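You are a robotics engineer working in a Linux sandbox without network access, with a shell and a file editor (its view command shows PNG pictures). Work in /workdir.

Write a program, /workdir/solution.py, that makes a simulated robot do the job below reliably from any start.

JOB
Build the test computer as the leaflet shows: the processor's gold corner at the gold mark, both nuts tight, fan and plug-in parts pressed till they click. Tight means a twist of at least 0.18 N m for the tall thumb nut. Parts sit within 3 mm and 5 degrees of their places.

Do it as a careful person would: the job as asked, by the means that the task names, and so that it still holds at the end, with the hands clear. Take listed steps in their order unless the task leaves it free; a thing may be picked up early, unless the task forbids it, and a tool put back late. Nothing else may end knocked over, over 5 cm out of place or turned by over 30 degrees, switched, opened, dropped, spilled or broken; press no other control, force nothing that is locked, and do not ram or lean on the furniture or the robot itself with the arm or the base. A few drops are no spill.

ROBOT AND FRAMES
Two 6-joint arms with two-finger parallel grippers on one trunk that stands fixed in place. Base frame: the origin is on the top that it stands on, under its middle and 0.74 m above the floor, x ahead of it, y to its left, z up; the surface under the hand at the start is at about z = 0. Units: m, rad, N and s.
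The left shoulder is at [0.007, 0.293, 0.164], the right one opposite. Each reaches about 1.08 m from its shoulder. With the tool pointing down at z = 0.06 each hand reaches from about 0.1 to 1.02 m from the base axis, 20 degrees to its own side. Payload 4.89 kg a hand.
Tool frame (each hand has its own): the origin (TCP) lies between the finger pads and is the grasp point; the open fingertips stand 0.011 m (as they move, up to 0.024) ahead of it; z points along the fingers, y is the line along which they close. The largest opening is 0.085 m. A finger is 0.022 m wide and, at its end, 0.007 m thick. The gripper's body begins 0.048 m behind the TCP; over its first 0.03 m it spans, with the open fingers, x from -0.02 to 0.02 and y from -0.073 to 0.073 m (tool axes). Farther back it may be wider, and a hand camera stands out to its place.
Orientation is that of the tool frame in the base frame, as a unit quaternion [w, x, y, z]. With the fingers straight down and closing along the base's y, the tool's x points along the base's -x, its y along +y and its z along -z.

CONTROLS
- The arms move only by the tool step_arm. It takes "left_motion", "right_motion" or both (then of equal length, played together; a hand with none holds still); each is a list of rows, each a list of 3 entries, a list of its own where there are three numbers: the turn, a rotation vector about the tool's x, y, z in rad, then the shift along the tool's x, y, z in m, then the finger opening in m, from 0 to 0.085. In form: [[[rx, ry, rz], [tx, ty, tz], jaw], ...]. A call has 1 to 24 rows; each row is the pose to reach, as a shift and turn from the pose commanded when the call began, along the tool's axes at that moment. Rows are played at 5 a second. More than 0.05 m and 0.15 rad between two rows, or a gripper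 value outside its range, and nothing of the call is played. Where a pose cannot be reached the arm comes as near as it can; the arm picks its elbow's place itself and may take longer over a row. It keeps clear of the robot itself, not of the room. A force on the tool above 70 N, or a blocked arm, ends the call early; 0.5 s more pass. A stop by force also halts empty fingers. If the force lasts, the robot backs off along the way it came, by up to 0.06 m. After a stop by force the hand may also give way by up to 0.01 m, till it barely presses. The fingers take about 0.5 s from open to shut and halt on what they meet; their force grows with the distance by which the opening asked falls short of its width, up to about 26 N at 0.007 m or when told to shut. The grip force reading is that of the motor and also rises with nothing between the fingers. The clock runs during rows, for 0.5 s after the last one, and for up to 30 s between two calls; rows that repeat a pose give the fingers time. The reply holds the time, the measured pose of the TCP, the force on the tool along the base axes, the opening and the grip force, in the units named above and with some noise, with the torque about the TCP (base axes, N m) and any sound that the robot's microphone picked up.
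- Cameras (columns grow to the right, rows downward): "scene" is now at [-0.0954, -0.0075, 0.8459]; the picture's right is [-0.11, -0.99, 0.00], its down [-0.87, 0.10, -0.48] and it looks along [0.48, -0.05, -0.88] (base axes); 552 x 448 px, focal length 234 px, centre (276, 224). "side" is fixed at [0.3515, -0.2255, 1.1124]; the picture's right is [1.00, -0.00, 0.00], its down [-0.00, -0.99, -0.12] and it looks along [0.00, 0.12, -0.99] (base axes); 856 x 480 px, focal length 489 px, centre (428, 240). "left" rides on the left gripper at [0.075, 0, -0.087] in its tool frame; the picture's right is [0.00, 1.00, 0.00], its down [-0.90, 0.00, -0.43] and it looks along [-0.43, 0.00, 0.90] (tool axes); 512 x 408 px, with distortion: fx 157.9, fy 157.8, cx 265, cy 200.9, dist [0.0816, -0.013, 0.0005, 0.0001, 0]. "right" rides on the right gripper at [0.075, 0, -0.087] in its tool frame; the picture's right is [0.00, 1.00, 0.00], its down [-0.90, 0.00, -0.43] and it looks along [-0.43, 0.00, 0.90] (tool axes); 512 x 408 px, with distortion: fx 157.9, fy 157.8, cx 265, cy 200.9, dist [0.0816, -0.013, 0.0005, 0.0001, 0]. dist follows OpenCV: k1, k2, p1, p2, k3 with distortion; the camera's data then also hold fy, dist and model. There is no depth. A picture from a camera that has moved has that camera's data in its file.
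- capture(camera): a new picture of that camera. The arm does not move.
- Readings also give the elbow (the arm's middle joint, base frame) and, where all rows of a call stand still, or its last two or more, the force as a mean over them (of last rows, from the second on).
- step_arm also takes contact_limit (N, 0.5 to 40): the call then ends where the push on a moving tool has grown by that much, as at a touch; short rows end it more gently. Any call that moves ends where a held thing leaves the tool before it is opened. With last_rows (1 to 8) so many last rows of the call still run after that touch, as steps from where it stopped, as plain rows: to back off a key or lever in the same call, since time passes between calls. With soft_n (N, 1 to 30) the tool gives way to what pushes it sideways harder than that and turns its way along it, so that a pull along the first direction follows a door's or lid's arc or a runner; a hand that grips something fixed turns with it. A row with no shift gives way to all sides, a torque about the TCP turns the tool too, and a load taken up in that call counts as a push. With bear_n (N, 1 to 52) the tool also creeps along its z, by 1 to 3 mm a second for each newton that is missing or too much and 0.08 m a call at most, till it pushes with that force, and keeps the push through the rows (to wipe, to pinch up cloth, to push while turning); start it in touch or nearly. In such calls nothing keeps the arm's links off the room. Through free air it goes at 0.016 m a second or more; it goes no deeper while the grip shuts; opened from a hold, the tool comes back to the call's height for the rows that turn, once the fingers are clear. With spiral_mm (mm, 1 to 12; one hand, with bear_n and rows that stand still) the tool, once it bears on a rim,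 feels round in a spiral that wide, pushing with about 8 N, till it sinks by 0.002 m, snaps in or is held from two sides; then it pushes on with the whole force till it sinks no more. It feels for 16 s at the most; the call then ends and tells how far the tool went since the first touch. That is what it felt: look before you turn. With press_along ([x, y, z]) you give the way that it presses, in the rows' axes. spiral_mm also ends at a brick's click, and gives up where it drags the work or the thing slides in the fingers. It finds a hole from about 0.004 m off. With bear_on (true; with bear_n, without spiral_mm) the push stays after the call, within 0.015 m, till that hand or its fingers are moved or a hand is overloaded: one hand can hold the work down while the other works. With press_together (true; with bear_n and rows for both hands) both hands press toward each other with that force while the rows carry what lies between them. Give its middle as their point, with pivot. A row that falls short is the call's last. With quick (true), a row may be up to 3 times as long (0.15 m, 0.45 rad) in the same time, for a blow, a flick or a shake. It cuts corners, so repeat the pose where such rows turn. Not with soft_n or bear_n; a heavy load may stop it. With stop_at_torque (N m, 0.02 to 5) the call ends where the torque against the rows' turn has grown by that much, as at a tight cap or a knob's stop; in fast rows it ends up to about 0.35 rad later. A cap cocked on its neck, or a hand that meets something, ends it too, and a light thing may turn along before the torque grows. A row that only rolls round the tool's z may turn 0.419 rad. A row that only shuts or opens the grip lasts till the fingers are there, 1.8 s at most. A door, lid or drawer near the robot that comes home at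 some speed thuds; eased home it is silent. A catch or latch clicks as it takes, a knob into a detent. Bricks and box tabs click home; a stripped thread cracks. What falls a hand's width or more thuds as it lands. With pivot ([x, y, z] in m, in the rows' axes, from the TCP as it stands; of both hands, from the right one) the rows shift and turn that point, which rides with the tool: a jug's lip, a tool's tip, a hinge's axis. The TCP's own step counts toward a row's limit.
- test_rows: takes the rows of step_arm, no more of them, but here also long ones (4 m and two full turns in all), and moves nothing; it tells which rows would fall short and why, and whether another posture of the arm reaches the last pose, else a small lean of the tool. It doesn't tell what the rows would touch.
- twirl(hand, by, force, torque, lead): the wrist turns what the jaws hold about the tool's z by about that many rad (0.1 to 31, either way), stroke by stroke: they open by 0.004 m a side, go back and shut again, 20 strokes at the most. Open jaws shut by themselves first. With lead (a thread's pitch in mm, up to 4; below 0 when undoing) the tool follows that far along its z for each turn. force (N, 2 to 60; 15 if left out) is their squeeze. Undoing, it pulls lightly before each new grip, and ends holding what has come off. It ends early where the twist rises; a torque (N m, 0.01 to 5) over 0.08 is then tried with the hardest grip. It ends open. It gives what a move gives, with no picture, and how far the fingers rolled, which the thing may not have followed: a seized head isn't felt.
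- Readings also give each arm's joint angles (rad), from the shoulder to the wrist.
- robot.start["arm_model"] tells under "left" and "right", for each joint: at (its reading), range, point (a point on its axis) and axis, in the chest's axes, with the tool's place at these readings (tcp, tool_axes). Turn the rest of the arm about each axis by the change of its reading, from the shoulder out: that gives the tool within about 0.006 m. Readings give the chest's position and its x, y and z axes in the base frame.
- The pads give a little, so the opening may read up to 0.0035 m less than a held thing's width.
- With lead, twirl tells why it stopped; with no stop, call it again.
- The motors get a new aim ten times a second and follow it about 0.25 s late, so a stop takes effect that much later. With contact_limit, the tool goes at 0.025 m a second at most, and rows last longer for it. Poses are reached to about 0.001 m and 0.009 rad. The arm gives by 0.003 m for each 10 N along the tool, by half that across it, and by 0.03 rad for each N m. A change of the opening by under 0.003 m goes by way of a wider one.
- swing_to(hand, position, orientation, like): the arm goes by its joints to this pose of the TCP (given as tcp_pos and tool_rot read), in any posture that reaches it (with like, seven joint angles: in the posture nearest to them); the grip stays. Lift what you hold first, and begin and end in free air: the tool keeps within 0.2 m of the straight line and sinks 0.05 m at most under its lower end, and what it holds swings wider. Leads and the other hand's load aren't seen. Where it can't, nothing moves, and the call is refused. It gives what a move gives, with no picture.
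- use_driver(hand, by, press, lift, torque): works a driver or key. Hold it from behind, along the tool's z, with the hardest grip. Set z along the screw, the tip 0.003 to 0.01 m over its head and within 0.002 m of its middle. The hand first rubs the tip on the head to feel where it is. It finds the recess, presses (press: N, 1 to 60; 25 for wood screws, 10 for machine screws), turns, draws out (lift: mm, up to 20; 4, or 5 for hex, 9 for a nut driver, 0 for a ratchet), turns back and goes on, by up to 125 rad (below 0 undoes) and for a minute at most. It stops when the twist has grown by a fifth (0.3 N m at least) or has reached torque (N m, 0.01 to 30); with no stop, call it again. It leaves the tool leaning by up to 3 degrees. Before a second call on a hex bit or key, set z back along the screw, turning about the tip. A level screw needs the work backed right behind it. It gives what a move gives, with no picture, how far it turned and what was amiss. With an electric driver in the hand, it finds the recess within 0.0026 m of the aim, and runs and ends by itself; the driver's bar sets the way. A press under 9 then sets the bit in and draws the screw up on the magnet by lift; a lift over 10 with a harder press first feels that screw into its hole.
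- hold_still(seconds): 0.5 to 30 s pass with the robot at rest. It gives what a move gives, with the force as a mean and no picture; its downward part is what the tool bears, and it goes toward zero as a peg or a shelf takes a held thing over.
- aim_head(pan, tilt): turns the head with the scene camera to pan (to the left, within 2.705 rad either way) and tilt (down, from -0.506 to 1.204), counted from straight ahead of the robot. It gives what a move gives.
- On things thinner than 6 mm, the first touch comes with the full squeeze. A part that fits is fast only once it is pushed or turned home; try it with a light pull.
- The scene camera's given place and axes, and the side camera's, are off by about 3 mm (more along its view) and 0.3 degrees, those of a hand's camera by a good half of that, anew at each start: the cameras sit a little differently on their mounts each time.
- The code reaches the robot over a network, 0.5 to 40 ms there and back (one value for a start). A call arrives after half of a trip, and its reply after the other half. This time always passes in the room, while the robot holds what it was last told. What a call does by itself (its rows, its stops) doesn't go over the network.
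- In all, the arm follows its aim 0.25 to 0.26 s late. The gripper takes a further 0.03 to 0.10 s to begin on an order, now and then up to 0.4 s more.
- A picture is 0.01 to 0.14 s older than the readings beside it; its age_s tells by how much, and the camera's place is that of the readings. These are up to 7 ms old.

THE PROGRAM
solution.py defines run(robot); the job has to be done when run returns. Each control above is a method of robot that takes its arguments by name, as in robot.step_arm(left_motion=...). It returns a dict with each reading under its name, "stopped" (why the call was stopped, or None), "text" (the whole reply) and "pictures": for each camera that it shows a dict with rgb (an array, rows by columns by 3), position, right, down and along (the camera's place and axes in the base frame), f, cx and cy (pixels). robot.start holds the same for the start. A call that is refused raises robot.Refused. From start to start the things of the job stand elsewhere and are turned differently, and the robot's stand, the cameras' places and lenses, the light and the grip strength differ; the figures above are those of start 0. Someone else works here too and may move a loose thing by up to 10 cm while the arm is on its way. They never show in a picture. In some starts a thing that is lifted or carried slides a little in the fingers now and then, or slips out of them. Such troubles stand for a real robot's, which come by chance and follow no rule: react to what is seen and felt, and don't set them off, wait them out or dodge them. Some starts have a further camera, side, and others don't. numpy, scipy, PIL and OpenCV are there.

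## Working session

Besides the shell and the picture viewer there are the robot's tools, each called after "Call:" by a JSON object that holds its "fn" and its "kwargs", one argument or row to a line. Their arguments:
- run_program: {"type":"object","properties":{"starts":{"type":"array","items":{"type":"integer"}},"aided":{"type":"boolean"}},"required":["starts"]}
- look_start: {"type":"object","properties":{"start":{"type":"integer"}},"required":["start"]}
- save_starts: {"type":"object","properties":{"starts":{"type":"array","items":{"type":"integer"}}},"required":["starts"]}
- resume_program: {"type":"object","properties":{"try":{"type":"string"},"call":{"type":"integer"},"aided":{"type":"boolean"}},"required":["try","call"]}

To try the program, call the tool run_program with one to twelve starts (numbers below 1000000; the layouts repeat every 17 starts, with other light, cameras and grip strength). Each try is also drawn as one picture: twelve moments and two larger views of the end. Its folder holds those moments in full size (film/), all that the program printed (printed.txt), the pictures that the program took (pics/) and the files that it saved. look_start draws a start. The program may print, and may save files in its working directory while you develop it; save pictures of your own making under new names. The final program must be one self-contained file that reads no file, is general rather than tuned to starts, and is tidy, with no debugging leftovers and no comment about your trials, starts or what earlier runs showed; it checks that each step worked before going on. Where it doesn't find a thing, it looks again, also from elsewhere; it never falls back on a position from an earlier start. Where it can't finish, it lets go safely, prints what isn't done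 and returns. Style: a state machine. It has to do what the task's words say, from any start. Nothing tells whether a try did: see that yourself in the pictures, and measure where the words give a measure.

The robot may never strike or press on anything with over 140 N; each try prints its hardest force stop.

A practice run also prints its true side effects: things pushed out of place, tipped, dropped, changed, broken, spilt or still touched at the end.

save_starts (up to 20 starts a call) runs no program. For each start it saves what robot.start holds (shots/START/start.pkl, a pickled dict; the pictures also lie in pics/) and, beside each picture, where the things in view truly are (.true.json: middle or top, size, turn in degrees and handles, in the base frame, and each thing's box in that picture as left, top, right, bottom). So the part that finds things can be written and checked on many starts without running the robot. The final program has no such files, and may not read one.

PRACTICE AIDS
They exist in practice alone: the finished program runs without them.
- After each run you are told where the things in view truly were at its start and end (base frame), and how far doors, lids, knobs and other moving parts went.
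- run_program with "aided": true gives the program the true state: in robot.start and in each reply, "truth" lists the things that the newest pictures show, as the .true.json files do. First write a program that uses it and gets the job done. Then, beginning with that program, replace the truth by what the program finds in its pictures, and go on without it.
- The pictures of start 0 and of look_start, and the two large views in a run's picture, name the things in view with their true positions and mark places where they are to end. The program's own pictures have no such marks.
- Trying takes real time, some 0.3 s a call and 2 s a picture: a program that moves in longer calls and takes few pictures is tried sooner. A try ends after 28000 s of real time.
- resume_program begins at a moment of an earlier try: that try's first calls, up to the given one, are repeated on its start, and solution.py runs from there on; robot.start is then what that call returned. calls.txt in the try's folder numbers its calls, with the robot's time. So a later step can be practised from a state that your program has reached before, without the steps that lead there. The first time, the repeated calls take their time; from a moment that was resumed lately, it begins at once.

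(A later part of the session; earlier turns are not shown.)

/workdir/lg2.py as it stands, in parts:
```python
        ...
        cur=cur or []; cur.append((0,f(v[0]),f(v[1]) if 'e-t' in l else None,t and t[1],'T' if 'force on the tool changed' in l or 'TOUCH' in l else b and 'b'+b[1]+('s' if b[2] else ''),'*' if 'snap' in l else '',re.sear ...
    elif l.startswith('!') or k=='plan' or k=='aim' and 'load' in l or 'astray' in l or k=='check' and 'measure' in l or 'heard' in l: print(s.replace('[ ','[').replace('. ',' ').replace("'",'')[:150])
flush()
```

Call:
{"fn": "run_program", "kwargs": {
  "starts": [2,6,10,13],
  "aided": true
}}

```text
start 2: the program ran to its end; ended at 979 s after 565 calls; force stops 0; side effects: none; picture: runs/013_start2/film.png
truly, at the start (base frame, m): salvaged processor middle [0.165, 0.105, 0.02], turned -90.0 degrees; copper block middle [0.165, 0.175, 0.022], turned -90.0 degrees; finned cooler middle [0.24, 0.14, 0.037], turned -90.0 degrees; backup battery middle [0.369, -0.217, 0.019], turned 96.0 degrees; tall thumb nut middle [0.343, 0.115, 0.027], turned 103.0 degrees; tall thumb nut middle [0.315, 0.165, 0.027], turned 90.0 degrees; cooling fan middle [0.189, 0.269, 0.022], turned 55.0 degrees; memory module middle [0.215, -0.314, 0.025], turned -90.0 degrees; memory module middle [0.215, -0.274, 0.025], turned -90.0 degrees; memory module middle [0.215, -0.354, 0.025], turned -90.0 degrees; memory module middle [0.215, -0.394, 0.025], turned -90.0 degrees; network card middle [0.387, -0.394, 0.014], turned 95.0 degrees; buzzer middle [0.086, -0.033, 0.009], turned 40.0 degrees; disk drive middle [0.35, 0.24, 0.058], turned -90.0 degrees; leaflet middle [0.577, -0.083, 0.133], turned -90.0 degrees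; computer kitting board middle [0.275, -0.085, 0.016], turned -90.0 degrees
truly, at the end (base frame, m): salvaged processor middle [0.165, 0.105, 0.02], turned -90.0 degrees; copper block middle [0.165, 0.175, 0.022], turned -90.0 degrees; finned cooler middle [0.24, 0.14, 0.037], turned -90.0 degrees; backup battery middle [0.369, -0.217, 0.019], turned 96.0 degrees; tall thumb nut middle [0.343, 0.115, 0.027], turned 103.0 degrees; tall thumb nut middle [0.315, 0.165, 0.027], turned 90.0 degrees; cooling fan middle [0.189, 0.268, 0.022], turned 44.0 degrees; memory module middle [0.232, -0.143, 0.039], turned -90.0 degrees; memory module middle [0.232, -0.164, 0.039], turned -90.0 degrees; memory module middle [0.232, -0.18, 0.041], turned -90.0 degrees; memory module middle [0.231, -0.203, 0.039], turned -90.0 degrees; network card middle [0.195, -0.04, 0.049], turned -90.0 degrees; buzzer middle [0.175, -0.113, 0.033], turned 126.0 degrees; disk drive middle [0.35, 0.24, 0.058], turned -90.0 degrees; red thumb nut middle [0.275, 0.672, 0.083], turned -90.0 degrees; computer kitting board middle [0.275, -0.085, 0.016], turned -90.0 degrees
memory module 2: it does not go in
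memory module 3: the left hand was stopped on its way
memory module 3: there is no room to take it
memory module 3: there is no room to take it
memory module 3: there is no room to take it
memory module 3: there is no room to take it
memory module 3: there is no room to take it
memory module 3: there is no room to take it
buzzer: there is no clear spot for it
buzzer: there is no clear spot for it
buzzer: there is no clear spot for it
buzzer: there is no clear spot for it
buzzer: there is no clear spot for it
buzzer: there is no clear spot for it
buzzer: there is no clear spot for it
buzzer: there is no clear spot for it
buzzer: there is no clear spot for it
buzzer: there is no clear spot for it
buzzer: there is no clear spot for it
buzzer: there is no clear spot for it
buzzer: there is no clear spot for it
Not done: memory module 3, buzzer, battery, disk drive

start 6: the program ran to its end; ended at 476 s after 303 calls; force stops 0; side effects: none; picture: runs/013_start6/film.png
truly, at the start (base frame, m): salvaged processor middle [0.265, 0.105, 0.02], turned -90.0 degrees; copper block middle [0.265, 0.175, 0.022], turned -90.0 degrees; finned cooler middle [0.209, 0.267, 0.029], turned 159.0 degrees; backup battery middle [0.191, -0.292, 0.009], turned -75.0 degrees; tall thumb nut middle [0.449, 0.037, 0.027], turned -82.0 degrees; tall thumb nut middle [0.4, 0.184, 0.027], turned -180.0 degrees; cooling fan middle [0.336, 0.287, 0.019], turned -170.0 degrees; memory module middle [0.315, -0.314, 0.025], turned -90.0 degrees; memory module middle [0.315, -0.274, 0.025], turned -90.0 degrees; memory module middle [0.315, -0.354, 0.025], turned -90.0 degrees; memory module middle [0.315, -0.394, 0.025], turned -90.0 degrees; network card middle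 [0.495, -0.083, 0.014], turned 167.0 degrees; buzzer middle [0.543, 0.33, 0.012], turned -96.0 degrees; disk drive middle [0.45, 0.24, 0.058], turned -90.0 degrees; leaflet middle [0.669, -0.105, 0.133], turned -92.0 degrees; computer kitting board middle [0.375, -0.085, 0.016], turned -90.0 degrees
truly, at the end (base frame, m): salvaged processor middle [0.265, 0.105, 0.02], turned -90.0 degrees; copper block middle [0.265, 0.175, 0.022], turned -90.0 degrees; finned cooler middle [0.209, 0.267, 0.029], turned 159.0 degrees; backup battery middle [0.191, -0.292, 0.009], turned -75.0 degrees; tall thumb nut middle [0.449, 0.037, 0.027], turned -82.0 degrees; tall thumb nut middle [0.4, 0.184, 0.027], turned -180.0 degrees; cooling fan middle [0.336, 0.288, 0.019], turned -170.0 degrees; memory module middle [0.332, -0.146, 0.039], turned -90.0 degrees; memory module middle [0.332, -0.162, 0.039], turned -90.0 degrees; memory module middle [0.332, -0.182, 0.039], turned -90.0 degrees; memory module middle [0.332, -0.204, 0.039], turned -90.0 degrees; network card middle [0.295, -0.041, 0.048], turned -90.0 degrees; buzzer middle [0.269, -0.12, 0.041], turned -112.0 degrees; disk drive middle [0.45, 0.24, 0.058], turned -90.0 degrees; scrap tray middle [0.245, 0.595, 0.013], turned -92.0 degrees; red thumb nut middle [0.375, 0.672, 0.083], turned -90.0 degrees
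buzzer: there is no clear spot for it
buzzer: there is no clear spot for it
buzzer: there is no clear spot for it
buzzer: there is no clear spot for it
buzzer: there is no clear spot for it
buzzer: there is no clear spot for it
buzzer: there is no clear spot for it
buzzer: there is no clear spot for it
buzzer: there is no clear spot for it
buzzer: there is no clear spot for it
buzzer: there is no clear spot for it
buzzer: there is no clear spot for it
buzzer: there is no clear spot for it
Not done: buzzer, battery, disk drive

start 10: the program ran to its end; ended at 815 s after 523 calls; force stops 0; side effects: none; picture: runs/013_start10/film.png
truly, at the start (base frame, m): salvaged processor middle [0.165, 0.205, 0.02], turned -90.0 degrees; copper block middle [0.165, 0.275, 0.022], turned -90.0 degrees; finned cooler middle [0.093, -0.002, 0.019], turned -88.0 degrees; backup battery middle [0.29, -0.397, 0.011], turned -145.0 degrees; tall thumb nut middle [0.356, 0.199, 0.027], turned -37.0 degrees; tall thumb nut middle [0.383, 0.254, 0.027], turned -140.0 degrees; cooling fan middle [0.275, 0.406, 0.014], turned 144.0 degrees; memory module middle [0.215, -0.214, 0.025], turned -90.0 degrees; memory module middle [0.215, -0.174, 0.025], turned -90.0 degrees; memory module middle [0.215, -0.254, 0.025], turned -90.0 degrees; memory module middle [0.215, -0.294, 0.025], turned -90.0 degrees; network card middle [0.355, -0.221, 0.028], turned -80.0 degrees; buzzer middle [0.398, 0.152, 0.017], turned -36.0 degrees; disk drive middle [0.35, 0.34, 0.058], turned -90.0 degrees; leaflet middle [0.575, -0.051, 0.133], turned -88.0 degrees; computer kitting board middle [0.275, 0.015, 0.016], turned -90.0 degrees
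truly, at the end (base frame, m): salvaged processor middle [0.165, 0.205, 0.02], turned -90.0 degrees; copper block middle [0.165, 0.275, 0.022], turned -90.0 degrees; finned cooler middle [0.093, -0.002, 0.019], turned -88.0 degrees; backup battery middle [0.159, 0.05, 0.031], turned 90.0 degrees; tall thumb nut middle [0.356, 0.199, 0.027], turned -37.0 degrees; tall thumb nut middle [0.383, 0.254, 0.027], turned -140.0 degrees; cooling fan middle [0.275, 0.407, 0.014], turned 144.0 degrees; memory module middle [0.232, -0.043, 0.039], turned -90.0 degrees; memory module middle [0.232, -0.064, 0.039], turned -90.0 degrees; memory module middle [0.232, -0.083, 0.039], turned -90.0 degrees; memory module middle [0.232, -0.103, 0.039], turned -90.0 degrees; network card middle [0.196, 0.059, 0.049], turned -90.0 degrees; buzzer middle [0.169, -0.018, 0.033], turned -90.0 degrees; disk drive middle [0.258, 0.131, 0.07], turned -90.0 degrees; computer test bed middle [0.23, 0.014, 0.031], turned -90.0 degrees; computer kitting board middle [0.275, 0.015, 0.016], turned -90.0 degrees
The test computer is built.

start 13: the program ran to its end; ended at 598 s after 377 calls; force stops 0; side effects: none; picture: runs/013_start13/film.png
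truly, at the start (base frame, m): salvaged processor middle [0.265, 0.105, 0.02], turned -90.0 degrees; copper block middle [0.265, 0.175, 0.022], turned -90.0 degrees; finned cooler middle [0.208, 0.306, 0.024], turned -9.0 degrees; backup battery middle [0.498, -0.174, 0.019], turned 96.0 degrees; tall thumb nut middle [0.367, 0.129, 0.027], turned -157.0 degrees; tall thumb nut middle [0.374, 0.19, 0.027], turned -55.0 degrees; cooling fan middle [0.345, 0.341, 0.008], turned 8.0 degrees; memory module middle [0.315, -0.314, 0.025], turned -90.0 degrees; memory module middle [0.315, -0.274, 0.025], turned -90.0 degrees; memory module middle [0.315, -0.354, 0.025], turned -90.0 degrees; memory module middle [0.315, -0.394, 0.025], turned -90.0 degrees; network card middle [0.529, -0.076, 0.007], turned 78.0 degrees; buzzer middle [0.552, 0.153, 0.009], turned 146.0 degrees; disk drive middle [0.45, 0.24, 0.058], turned -90.0 degrees; leaflet middle [0.676, -0.106, 0.133], turned -89.0 degrees; computer kitting board middle [0.375, -0.085, 0.016], turned -90.0 degrees
truly, at the end (base frame, m): salvaged processor middle [0.265, 0.105, 0.02], turned -90.0 degrees; copper block middle [0.265, 0.175, 0.022], turned -90.0 degrees; finned cooler middle [0.209, 0.307, 0.024], turned -8.0 degrees; backup battery middle [0.259, -0.05, 0.031], turned 90.0 degrees; tall thumb nut middle [0.368, 0.129, 0.027], turned -157.0 degrees; tall thumb nut middle [0.374, 0.19, 0.027], turned -55.0 degrees; cooling fan middle [0.345, 0.341, 0.008], turned 8.0 degrees; memory module middle [0.332, -0.142, 0.039], turned -90.0 degrees; memory module middle [0.332, -0.161, 0.039], turned -90.0 degrees; memory module middle [0.332, -0.183, 0.039], turned -90.0 degrees; memory module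 middle [0.332, -0.203, 0.039], turned -90.0 degrees; network card middle [0.295, -0.04, 0.049], turned -90.0 degrees; buzzer middle [0.269, -0.118, 0.033], turned 90.0 degrees; disk drive middle [0.358, 0.032, 0.07], turned -90.0 degrees; scrap tray middle [0.245, 0.595, 0.013], turned -92.0 degrees; red thumb nut middle [0.375, 0.672, 0.083], turned -90.0 degrees
memory module 3: it has slipped in the fingers, or out of them
memory module 2: there is no room to take it
memory module 2: there is no room to take it
Not done: memory module 2
```

```bash
cd /workdir; sed -i "s/or k=='check' and 'measure' in l //" lg2.py; for s in 2 6 10 13; do echo "=========== $s"; python3 lg2.py 013_start$s '.' | sed 's/ z\[[^]]*\] y\[[^]]*\]//g' | uniq | awk '!/no clear spot|^set_down buzzer|no room/ || c[$1 $2 $3]++<1' | cut -c1-135; done
```

```text
=========== 2
 r w6 o22 c4.7+3.4 tip[0 0 21.] -> r w6 o22 c4.7+2.9 tip[0 0 21.]
 load True [-0.3 0.3 0.1 -0 0.1 0.2] [1.04, 1.17] e-t[0.8 0.1 -0.1] y-91 t0
   ins est(0.0 0.4) e-t(0.6 0.1 -0.3) t0: T:8.6 b5:7.0 b10:4.5 b16:0.1* F [-3.5 -1.2 15.7]
 r w6 o22 c9.4+2.0 tip[35 0 27.] -> r w6 o9 c9.4+6.4 tip[35 0 27.]
 load True [-0.6 1.1 0.1 -1.6 -0.2 -0.2] [0.76, 0.48] e-t[0.5 -0.1 -0 ] y-91 t5
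   ins est(0.5 -0.3) e-t(0.6 -0.4 -0.4) t2: T:7.7 b5:6.2 b10:4.2 b16:3.6 b22:3.4 F [4.9 3.5 3.9]
 load True [-0.1 0.7 -0.1 -1 -0.2 -0 ] [0.80, 0.59] e-t[0.4 0.6 0.1] y-90 t2
   ins est(0.4 0.1) e-t(0.5 0.6 -0.5) t2: T:8.9 b5:8.0 b10:5.2 b16:1.5 b22:1.1 F [2.7 4.1 7.8]
 load True [0.1 0.6 1 -0.9 -1.3 0.3] [0.59, 0.60] e-t[-0.9 0.3 -0.6] y-90 t1
   ins est(-0.5 1.4) e-t(-0.5 0.7 -1.1) t4: T:7.8 b5:7.0 b10:4.0 b16:1.3 b22:0.7 F [1.9 2.9 5. ]
 load True [-0.4 -0.9 0.3 1.4 -0.8 -0.3] [0.74, 0.55] e-t[-0.5 1 -0.4] y-91 t3
   ins est(-0.1 -0.6) e-t(0.0 0.6 -0.6) t1: T:8.0 b5:6.5 b10:4.5 b16:1.1 b22:0.7 F [1.1 0.2 8. ]
 load True [-1.4 0.4 2.3 -0.6 -2.5 0.1] [0.77, 0.34] e-t[-1.1 0.1 -0.4] y-91 t1
   ins est(0.8 -0.0) e-t(-0.1 0.5 -1.6) t3: T:6.4 b5:6.1 b10:2.8 b16:1.2 b22:0.9 F [1.8 0. 4.9]
 load True [-0.2 0.5 0.8 -0.8 -1.2 0 ] [0.78, 0.61] e-t[0.7 1 -0.1] y-91 t1
   ins est(-1.2 0.5) e-t(0.6 0.6 -1.4) t5: T:3.8 b5:3.7 b10:1.8 b16:1.6 b22:1.3 F [0.9 1.3 5.1]
!! memory module 2: it does not go in
set_down memory module 2 #172
 r w34 o50 c14.2+3.9 tip[35 -0 16.] -> l w6 o9 c5.2+7.8 tip[-0 0 27.] PASS
hand_over memory module 2 #192
 load True [-0.1 -0.6 -0.5 1.3 -0.1 0.1] [0.79, 0.98] e-t[-0.2 -0.5 0.2] y-90 t0
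   ins est(0.8 0.2) e-t(0.8 -0.1 -0.1) t2: T:9.4 b5:7.9 b10:5.0 b16:0.3* F [ 3.1 0.5 15.4]
 r w6 o22 c8.3+2.9 tip[4 0 31.] -> r w6 o9 c8.3+7.3 tip[4 0 31.]
!! memory module 3: the left hand was stopped on its way
set_down memory module 3 #243
 r w34 o50 c6.7+5.4 tip[0 -2 16.] -> l w6 o9 c9.4+7.8 tip[35 0 27.] PASS
hand_over memory module 3 #262
 load True [-2.3 -0.2 2.6 0.7 -3.8 0.1] [0.96, 1.16] e-t[0.2 -0.7 0.2] y-90 t4
   ins est(0.5 -1.1) e-t(0.5 -0.1 -0.6) t2: T:6.6 T:8.2 b5:6.8 b10:3.7 b16:0.9 b22:0.2 F [ 2.5 -1.8 10.8]
 load True [-1 -0.8 1.5 1.2 -2.1 -0.1] [1.02, 1.10] e-t[0.3 0.3 -0.2] y-90 t1
   ins est(0.3 -0.5) e-t(0.4 -0.2 -1.1) t3: T:6.6 b5:6.0 b10:3.5 b16:0.9 b22:0.2 F [ 2. -3.2 9.3]
 load True [-0.6 -0.3 1.4 1.1 -1.7 -0.1] [0.83, 1.10] e-t[0 0.4 -0.7] y-90 t0
   ins est(0.4 1.0) e-t(0.4 -0.1 -0.8) t3: T:6.5 b5:6.0 b10:3.7 b16:0.9 b22:0.2 F [ 1.7 -2.6 11.2]
 load True [-0.9 -0.6 1.6 1.6 -1.7 -0.5] [0.52, 1.12] e-t[-0 0.6 -0.2] y-90 t1
   ins est(0.0 -1.6) e-t(0.2 -0.2 -0.7) t7: T:7.4 b5:5.5 b10:4.6 b16:0.9 b22:-0.2* F [ 0.2 1.4 20. ]
 astray 3.4 3.3
 r w6 o22 c8.3+3.4 tip[4 0 31.] -> r w6 o9 c8.3+7.3 tip[4 0 31.]
straighten memory module 3 #361
 astray 7.3 3.4
!! memory module 3: there is no room to take it
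 astray 7.4 3.7
 astray 7.3 3.7
 astray 7.4 3.6
 astray 7.4 3.7
 astray 7.3 3.6
 astray 7.4 3.4
 r w6 o22 c5.5+3.1 tip[2 0 25.] -> r w6 o12 c5.5+4.6 tip[2 0 25.]
 load True [0 0.1 0.2 0 -0.1 0.5] [0.86, -0.00] e-t[-0.2 0.5 -0.6] y-90 t1
   ins est(0.5 0.7) e-t(0.4 0.1 -0.3) t0: T:8.1 b5:6.9 b10:4.9 b16:3.9 b22:0.3* F [-2.2 -3.5 19.4]
 r w45 o61 c10.7+3.4 tip[-5 31 30.] -> l w12 o28 c3.4+2.7 tip[-2 -6 35.] PASS
hand_over network card #446
 load True [-0.8 -0.1 0.5 0.3 -0.5 -0 ] [0.24, 0.75] e-t[0.4 0.1 -0.4] y-90 t1
   ins est(0.0 -0.0) e-t(0.6 -0.4 0.2) t0: T:5.6 b5:5.6 b10:3.7 b16:-0.3* F [-2.8 5.2 15.1]
 r w17 o33 c8.9+4.0 tip[1 -0 3.] -> -
set_down buzzer #494
 r w17 o33 c8.3+2.8 tip[4 -2 4.] -> l w17 o33 c6.6+2.9 tip[0 -0 16.] PASS
hand_over buzzer #509
 load True [-1.1 -0.2 0.7 2 -1.8 -39.4] [1.17, 1.03] e-t[-0.1 0.5 0.5] y163 t0
   ins est(1.2 0.1) e-t(-0.3 -0.6 -0.4) t1: T:8.3 T:8.3 b5:8.0 b10s:1.2 b10:0.8 b16:0.3 b22:-4.9 F [1.6 1.8 5.4]
 load True [-3.5 -0.8 3.1 0.7 -4.5 -9 ] [0.80, 0.07] e-t[1.3 0.5 0.6] y126 t1
set_down buzzer #548
!! buzzer: there is no clear spot for it
set_down buzzer #550
set_down buzzer #551
set_down buzzer #552
set_down buzzer #553
set_down buzzer #554
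set_down buzzer #555
set_down buzzer #556
set_down buzzer #557
set_down buzzer #558
set_down buzzer #559
set_down buzzer #560
set_down buzzer #561
!! Not done: memory module 3, buzzer, battery, disk drive
=========== 6
 r w6 o22 c2.3+2.7 tip[0 0 16.] -> r w6 o22 c2.3+1.9 tip[0 0 16.]
 load True [-0.5 0.3 0.7 0.1 -0.4 0.5] [0.77, 1.05] e-t[0.8 0.5 -0.7] y-90 t0
   ins est(0.4 0.1) e-t(0.6 0.3 -0.4) t0: T:7.3 b5:6.2 b10:4.4 b16:-0.2* F [-2.1 -2.2 18.2]
 r w6 o22 c5.2+1.9 tip[-0 0 27.] -> r w6 o9 c5.2+6.4 tip[-0 0 27.]
 load True [-0.1 2.7 0.4 -4 0.1 0.3] [0.32, 0.90] e-t[0.3 0.3 -0.7] y-90 t5
   ins est(-0.0 0.6) e-t(0.2 0.1 -1.0) t1: T:6.8 b5:5.4 b10:3.8 b16:2.8 b22:2.7 F [3.4 2.7 0.3]
 load True [0.1 0.1 0.1 0.3 -0.4 -0.1] [0.50, 0.90] e-t[-0.1 0.2 -0.7] y-90 t0
   ins est(-0.1 0.1) e-t(0.3 0.6 -0.6) t0: T:7.8 b5:7.0 b10:4.1 b16:0.1* F [-1.5 -0.8 16.6]
 r w6 o22 c5.2+2.3 tip[-0 0 27.] -> r w6 o9 c5.2+6.3 tip[-0 0 27.]
 load True [0.3 1.9 0.7 -3 0.3 0.3] [0.61, 1.19] e-t[0.4 0.2 -1.3] y-90 t4
   ins est(0.3 0.2) e-t(0.6 0.3 -1.3) t1: T:7.0 b5:6.1 b10:3.4 b16:-0.5* F [-2.6 0.9 16.7]
 r w6 o22 c7.3+2.4 tip[18 0 27.] -> r w6 o9 c7.3+6.2 tip[18 0 27.]
 load True [0.5 1.1 0.9 -1.6 0.3 0.4] [0.63, 0.47] e-t[-0.2 -0.8 -0.3] y-90 t5
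   ins est(0.4 -0.1) e-t(0.1 -0.2 -0.8) t1: T:8.5 b5:8.0 b10:4.3 b16:3.8 b22:3.5 F [3.5 2.1 8.5]
 load True [0.3 0.5 0.1 -0.7 -0.2 -0.3] [0.90, 0.37] e-t[0.2 -0 -0.4] y-90 t1
   ins est(-0.2 -0.2) e-t(-0.2 0.6 -0.4) t0: T:9.2 b5:7.8 b10:4.9 b16:0.2* F [-5.4 -1. 14. ]
 r w45 o61 c10.7+2.8 tip[-5 31 30.] -> l w12 o28 c3.4+2.7 tip[-2 -6 35.] PASS
hand_over network card #221
 load True [0.2 -0.2 0.1 0.1 0.1 -0.1] [0.19, 0.51] e-t[-0.1 0 0.2] y-90 t0
   ins est(-0.4 -0.1) e-t(0.2 0.5 0.3) t0: T:5.9 b5:5.4 b10:4.4 b16:0.4* F [-0.5 0.7 17.6]
 l w17 o33 c3.3+2.6 tip[-0 0 10.] -> l w17 o33 c3.3+3.5 tip[-0 0 10.]
 load True [0 0.5 -0.8 -0.8 1.2 31.6] [0.99, 0.99] e-t[0.2 0.4 -7.2] y-144 t179
   ins est(0.4 -0.5) e-t(0.2 0.1 -7.5) t179: T:0.9 b5:0.8 b10:0.7 b16:0.6 b22:0.5 F [ 1. -0.5 9.1]
 load True [-0.3 0.5 0.4 -1.1 0.2 11.4] [1.03, 0.19] e-t[0.6 0.3 -8 ] y-112 t179
set_down buzzer #285
!! buzzer: there is no clear spot for it
set_down buzzer #288
set_down buzzer #289
set_down buzzer #290
set_down buzzer #291
set_down buzzer #292
set_down buzzer #293
set_down buzzer #294
set_down buzzer #295
set_down buzzer #296
set_down buzzer #297
set_down buzzer #298
set_down buzzer #299
!! Not done: buzzer, battery, disk drive
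=========== 10
 r w6 o22 c2.3+2.5 tip[0 0 16.] -> r w6 o22 c2.3+2.4 tip[0 0 16.]
 load True [-0.6 0.2 0.7 0.5 -0.2 -0.5] [0.98, 1.29] e-t[1.1 0.5 -0.1] y-90 t0
   ins est(0.4 -0.5) e-t(0.8 0.5 -0.2) t0: T:7.5 b5:6.3 b10:5.1 b16:0.3* F [-1.2 -1. 16. ]
 r w6 o22 c5.2+2.1 tip[-0 0 27.] -> r w6 o9 c5.2+6.8 tip[-0 0 27.]
 load True [-1.4 0.4 -0.4 -1 0 -0.2] [0.56, 0.85] e-t[0.6 -1.1 -0.2] y-90 t5
   ins est(-0.1 0.2) e-t(0.6 -0.4 -0.8) t1: T:4.9 b5:4.8 b10:4.6 b16:4.4 b22:4.1 F [4.4 0.8 9.1]
 load True [-0.1 0.6 0 -1 -0 0.4] [0.63, 1.12] e-t[0.8 0.1 -0.2] y-90 t1
   ins est(-0.2 0.3) e-t(0.6 0.1 -0.6) t3: T:7.0 b5:5.7 b10:4.0 b16:3.5 b22:3.0 F [-2.4 0.8 6. ]
 load True [-0 0.4 -0.2 -0.9 0.1 0.3] [0.64, 1.13] e-t[0.2 0.2 -0.7] y-90 t1
   ins est(0.3 1.0) e-t(0.8 0.3 -0.8) t2: T:7.9 b5:7.6 b10:4.9 b16:4.6 b22:3.7 F [ 0.8 -0.2 7.2]
 load True [-0.2 0.2 -0.1 -0.1 -0.3 -0.1] [0.70, 1.15] e-t[0.9 0 -0.3] y-90 t1
   ins est(0.3 0.6) e-t(0.8 -0.1 -0.4) t0: T:8.3 T:6.1 b5:5.7 b10:4.6 b16:-0.0* F [-0.5 -0.2 16.3]
 r w6 o22 c8.3+2.5 tip[4 0 31.] -> r w6 o9 c8.3+7.7 tip[4 0 31.]
 load True [-1.3 -0.1 1.6 -0.2 -0 -0.1] [0.85, 0.79] e-t[0.8 0.3 -1 ] y-90 t1
   ins est(-0.6 0.1) e-t(-0.1 0.1 -1.0) t1: T:9.4 b5:7.9 b10:3.8 b16:-0.7* F [-3.7 -2.2 13.2]
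 r w6 o22 c8.3+2.7 tip[4 0 31.] -> r w6 o9 c8.3+7.6 tip[4 0 31.]
 load True [-0.7 0.3 0.7 -0.7 -0.1 0.7] [0.72, 0.34] e-t[0 -1.2 -0.6] y-91 t6
   ins est(1.0 -0.2) e-t(0.4 -1.1 -0.5) t2: T:6.2 b5:6.1 b10:5.5 b16:5.4 b22:5.2 F [ 1.1 -0.3 2.8]
 load True [-0.2 0.2 0.8 -0.4 -0.3 -0.2] [0.82, 0.26] e-t[0.3 -0.1 -1.9] y-89 t1
   ins est(0.2 -0.2) e-t(0.7 -0.1 -1.5) t1: T:7.1 b5:6.7 b10:3.3 b16:-0.9* F [-2.2 0.6 14.5]
 astray 0.7 1.0
 r w45 o61 c10.7+3.9 tip[-5 31 30.] -> l w12 o28 c3.4+2.3 tip[-2 -6 35.] PASS
hand_over network card #268
 load True [1.2 -0 0.6 0.1 0.9 0.1] [0.12, 0.46] e-t[0.2 0 0.3] y-90 t1
   ins est(0.1 -0.3) e-t(0.2 0.3 -0.2) t1: T:6.3 b5:6.1 b10:3.7 b16:-0.3* F [-3.3 4.8 14.9]
 l w17 o33 c8.3+2.6 tip[5 -1 4.] -> r w17 o33 c6.6+2.4 tip[-0 -0 16.] PASS
hand_over buzzer #314
 load True [0.6 -0.1 0.6 -0.3 1.8 -7.1] [1.22, 0.84] e-t[0.8 -0.3 0.4] y-114 t2
   ins est(0.4 0.3) e-t(0.1 -0.2 -0.1) t5: T:8.1 b5:7.8 b10s:7.0 F [ 0.1 -1.2 8. ]
 load True [1.8 0 -1.8 -0.3 5.1 3 ] [1.17, 0.92] e-t[0.7 -0.3 -0.3] y-120 t5
   ins est(-0.6 -0.2) e-t(0.6 0.3 -1.3) t1: T:8.3 b5:8.0 b10s:3.7 b10:3.5 b16:-1.4 b22:-5.6* F [-0.4 -2.7 19.9]
 r w18 o34 c8.0+3.2 tip[-0 -14 17.] -> r w18 o34 c8.0+4.6 tip[-0 -14 17.]
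 load True [0.3 -0 0.6 -1.9 -0.7 1.4] [0.27, 1.09] e-t[0.7 -0.1 0 ] y90 t0
   ins est(-0.2 1.1) e-t(0.4 -0.2 -0.5) t2: T:8.0 T:-0.3 b5:-0.4 F [-0.3 -0.7 3.8]
 l w12 o28 c3.0+1.8 tip[-0 0 76.] -> l w12 o28 c3.0+2.0 tip[-0 0 76.]
 load True [0.3 -0.5 -0.1 0.4 0.2 0.4] [0.54, 1.00] e-t[0.3 0.1 0 ] y-90 t0
   ins est(1.3 1.1) e-t(0.3 -0.1 -0.2) t1: T:1.1 b5:0.8 b10:-0.0* F [-1.8 4.7 9. ]
 #425 l t680 [1.1 1.2 -0.2 0 -0 -0.3] e-t[0.4 0.1 -0.3] y-90 t0 F [-0.1 0.3 -0.1] o27.2 [heard: pop]
review  #428
 astray 3.4 0.6
 r w6 o16 c5.2+4.2 tip[-0 0 27.] -> r w6 o9 c5.2+7.2 tip[-0 0 27.]
straighten memory module 1 #474
 astray 2.6 1.1
 r w6 o12 c17.6+7.7 tip[32 0 35.] -> r w6 o16 c17.6+5.3 tip[32 0 35.]
straighten memory module 1 #493
review  #498
!! The test computer is built.
=========== 13
 r w6 o22 c2.3+2.5 tip[0 0 16.] -> r w6 o22 c2.3+1.9 tip[0 0 16.]
 load True [-0.8 0.2 0.2 0 -0 -0.1] [0.87, 1.27] e-t[0.8 0.8 0.2] y-90 t0
   ins est(0.4 0.1) e-t(0.8 0.2 0.0) t0: T:7.9 b5:6.7 b10:5.0 b16:0.3* F [-0.7 0.8 14.5]
 r w6 o22 c5.2+1.9 tip[-0 0 27.] -> r w6 o9 c5.2+6.4 tip[-0 0 27.]
 load True [0.2 -0.2 -0.4 0.7 -0.1 -0.3] [0.67, 0.29] e-t[0.1 0.3 -0.3] y-90 t1
   ins est(-0.3 0.4) e-t(-0.1 0.2 -0.1) t0: T:7.3 b5:6.4 b10:4.6 b16:0.4* F [-2. -2.3 15.9]
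 r w6 o22 c5.2+2.1 tip[-0 0 27.] -> r w6 o9 c5.2+6.3 tip[-0 0 27.]
!! memory module 3: it has slipped in the fingers, or out of them
find memory module 3 #116
 r w6 o22 c7.3+2.2 tip[18 0 27.] -> r w6 o9 c7.3+6.3 tip[18 0 27.]
 load True [0.2 1.7 -0.6 -1.8 0 -0.1] [0.62, 1.18] e-t[0.2 0.3 0.2] y-90 t3
   ins est(-0.0 -0.0) e-t(0.2 0.1 0.3) t0: T:8.3 b5:7.2 b10:4.9 b16:0.6* F [-2.9 2.2 13.7]
 r w6 o22 c7.3+2.2 tip[18 0 27.] -> r w6 o9 c7.3+6.2 tip[18 0 27.]
 load True [-0.1 -1.6 1 2.9 -0.2 -0.4] [0.45, 0.24] e-t[0.2 -0.2 -0.9] y-90 t3
   ins est(0.2 0.2) e-t(0.4 -0.1 -0.6) t1: T:7.9 b5:7.0 b10:4.4 b16:2.8 b22:-0.4* F [-1.8 -1.3 18. ]
 r w45 o61 c12.6+3.1 tip[-3 33 30.] -> l w12 o28 c3.4+2.7 tip[-2 -6 35.] PASS
hand_over network card #191
 load True [0.1 -0.2 0.5 0.2 0.2 -0.3] [0.23, 0.58] e-t[-0.1 -0.2 -0.6] y-90 t1
   ins est(-0.3 0.2) e-t(0.0 -0.1 0.0) t0: T:5.4 b5:5.4 b10:3.5 b16:-0.1* F [-2.7 0.4 15.1]
 l w17 o23 c9.6+4.5 tip[3 0 4.] -> r w17 o33 c6.6+2.1 tip[-0 -0 16.] PASS
hand_over buzzer #238
 load True [-0.1 -0.2 0.2 0 2.6 -9 ] [1.45, 1.09] e-t[0 -0 -0.1] y101 t1
   ins est(0.0 -1.3) e-t(0.3 0.1 0.1) t1: T:8.2 T:7.0 b5:7.0 b10s:0.5* F [-0.5 -0.3 6.8]
 r w18 o34 c5.0+1.9 tip[-0 -0 15.] -> r w18 o34 c5.0+3.4 tip[-0 -0 15.]
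 load True [0.2 -0.3 1.1 0.9 0.9 0.2] [0.61, 0.76] e-t[0.3 -0.4 1 ] y90 t0
   ins est(0.2 0.1) e-t(-0.0 0.1 0.6) t1: T:1.5 b5:1.2 F [-0.8 0.1 3.8]
 l w12 o28 c3.0+1.5 tip[-0 0 76.] -> l w12 o28 c3.0+2.4 tip[-0 0 76.]
 load True [-0.1 -0.4 0.6 0 0.1 0.2] [0.41, 1.06] e-t[0.5 0.5 -0.8] y-90 t0
   ins est(0.1 0.5) e-t(0.3 -0.4 -0.7) t0: T:23.4 b5:20.3 b10s:-0.2* F [1.6 0.4 1. ]
review  #326
 astray 3.8 1.3
!! memory module 2: there is no room to take it
 astray 4.2 1.4
 astray 4.1 1.9
review  #358
!! Not done: memory module 2
```

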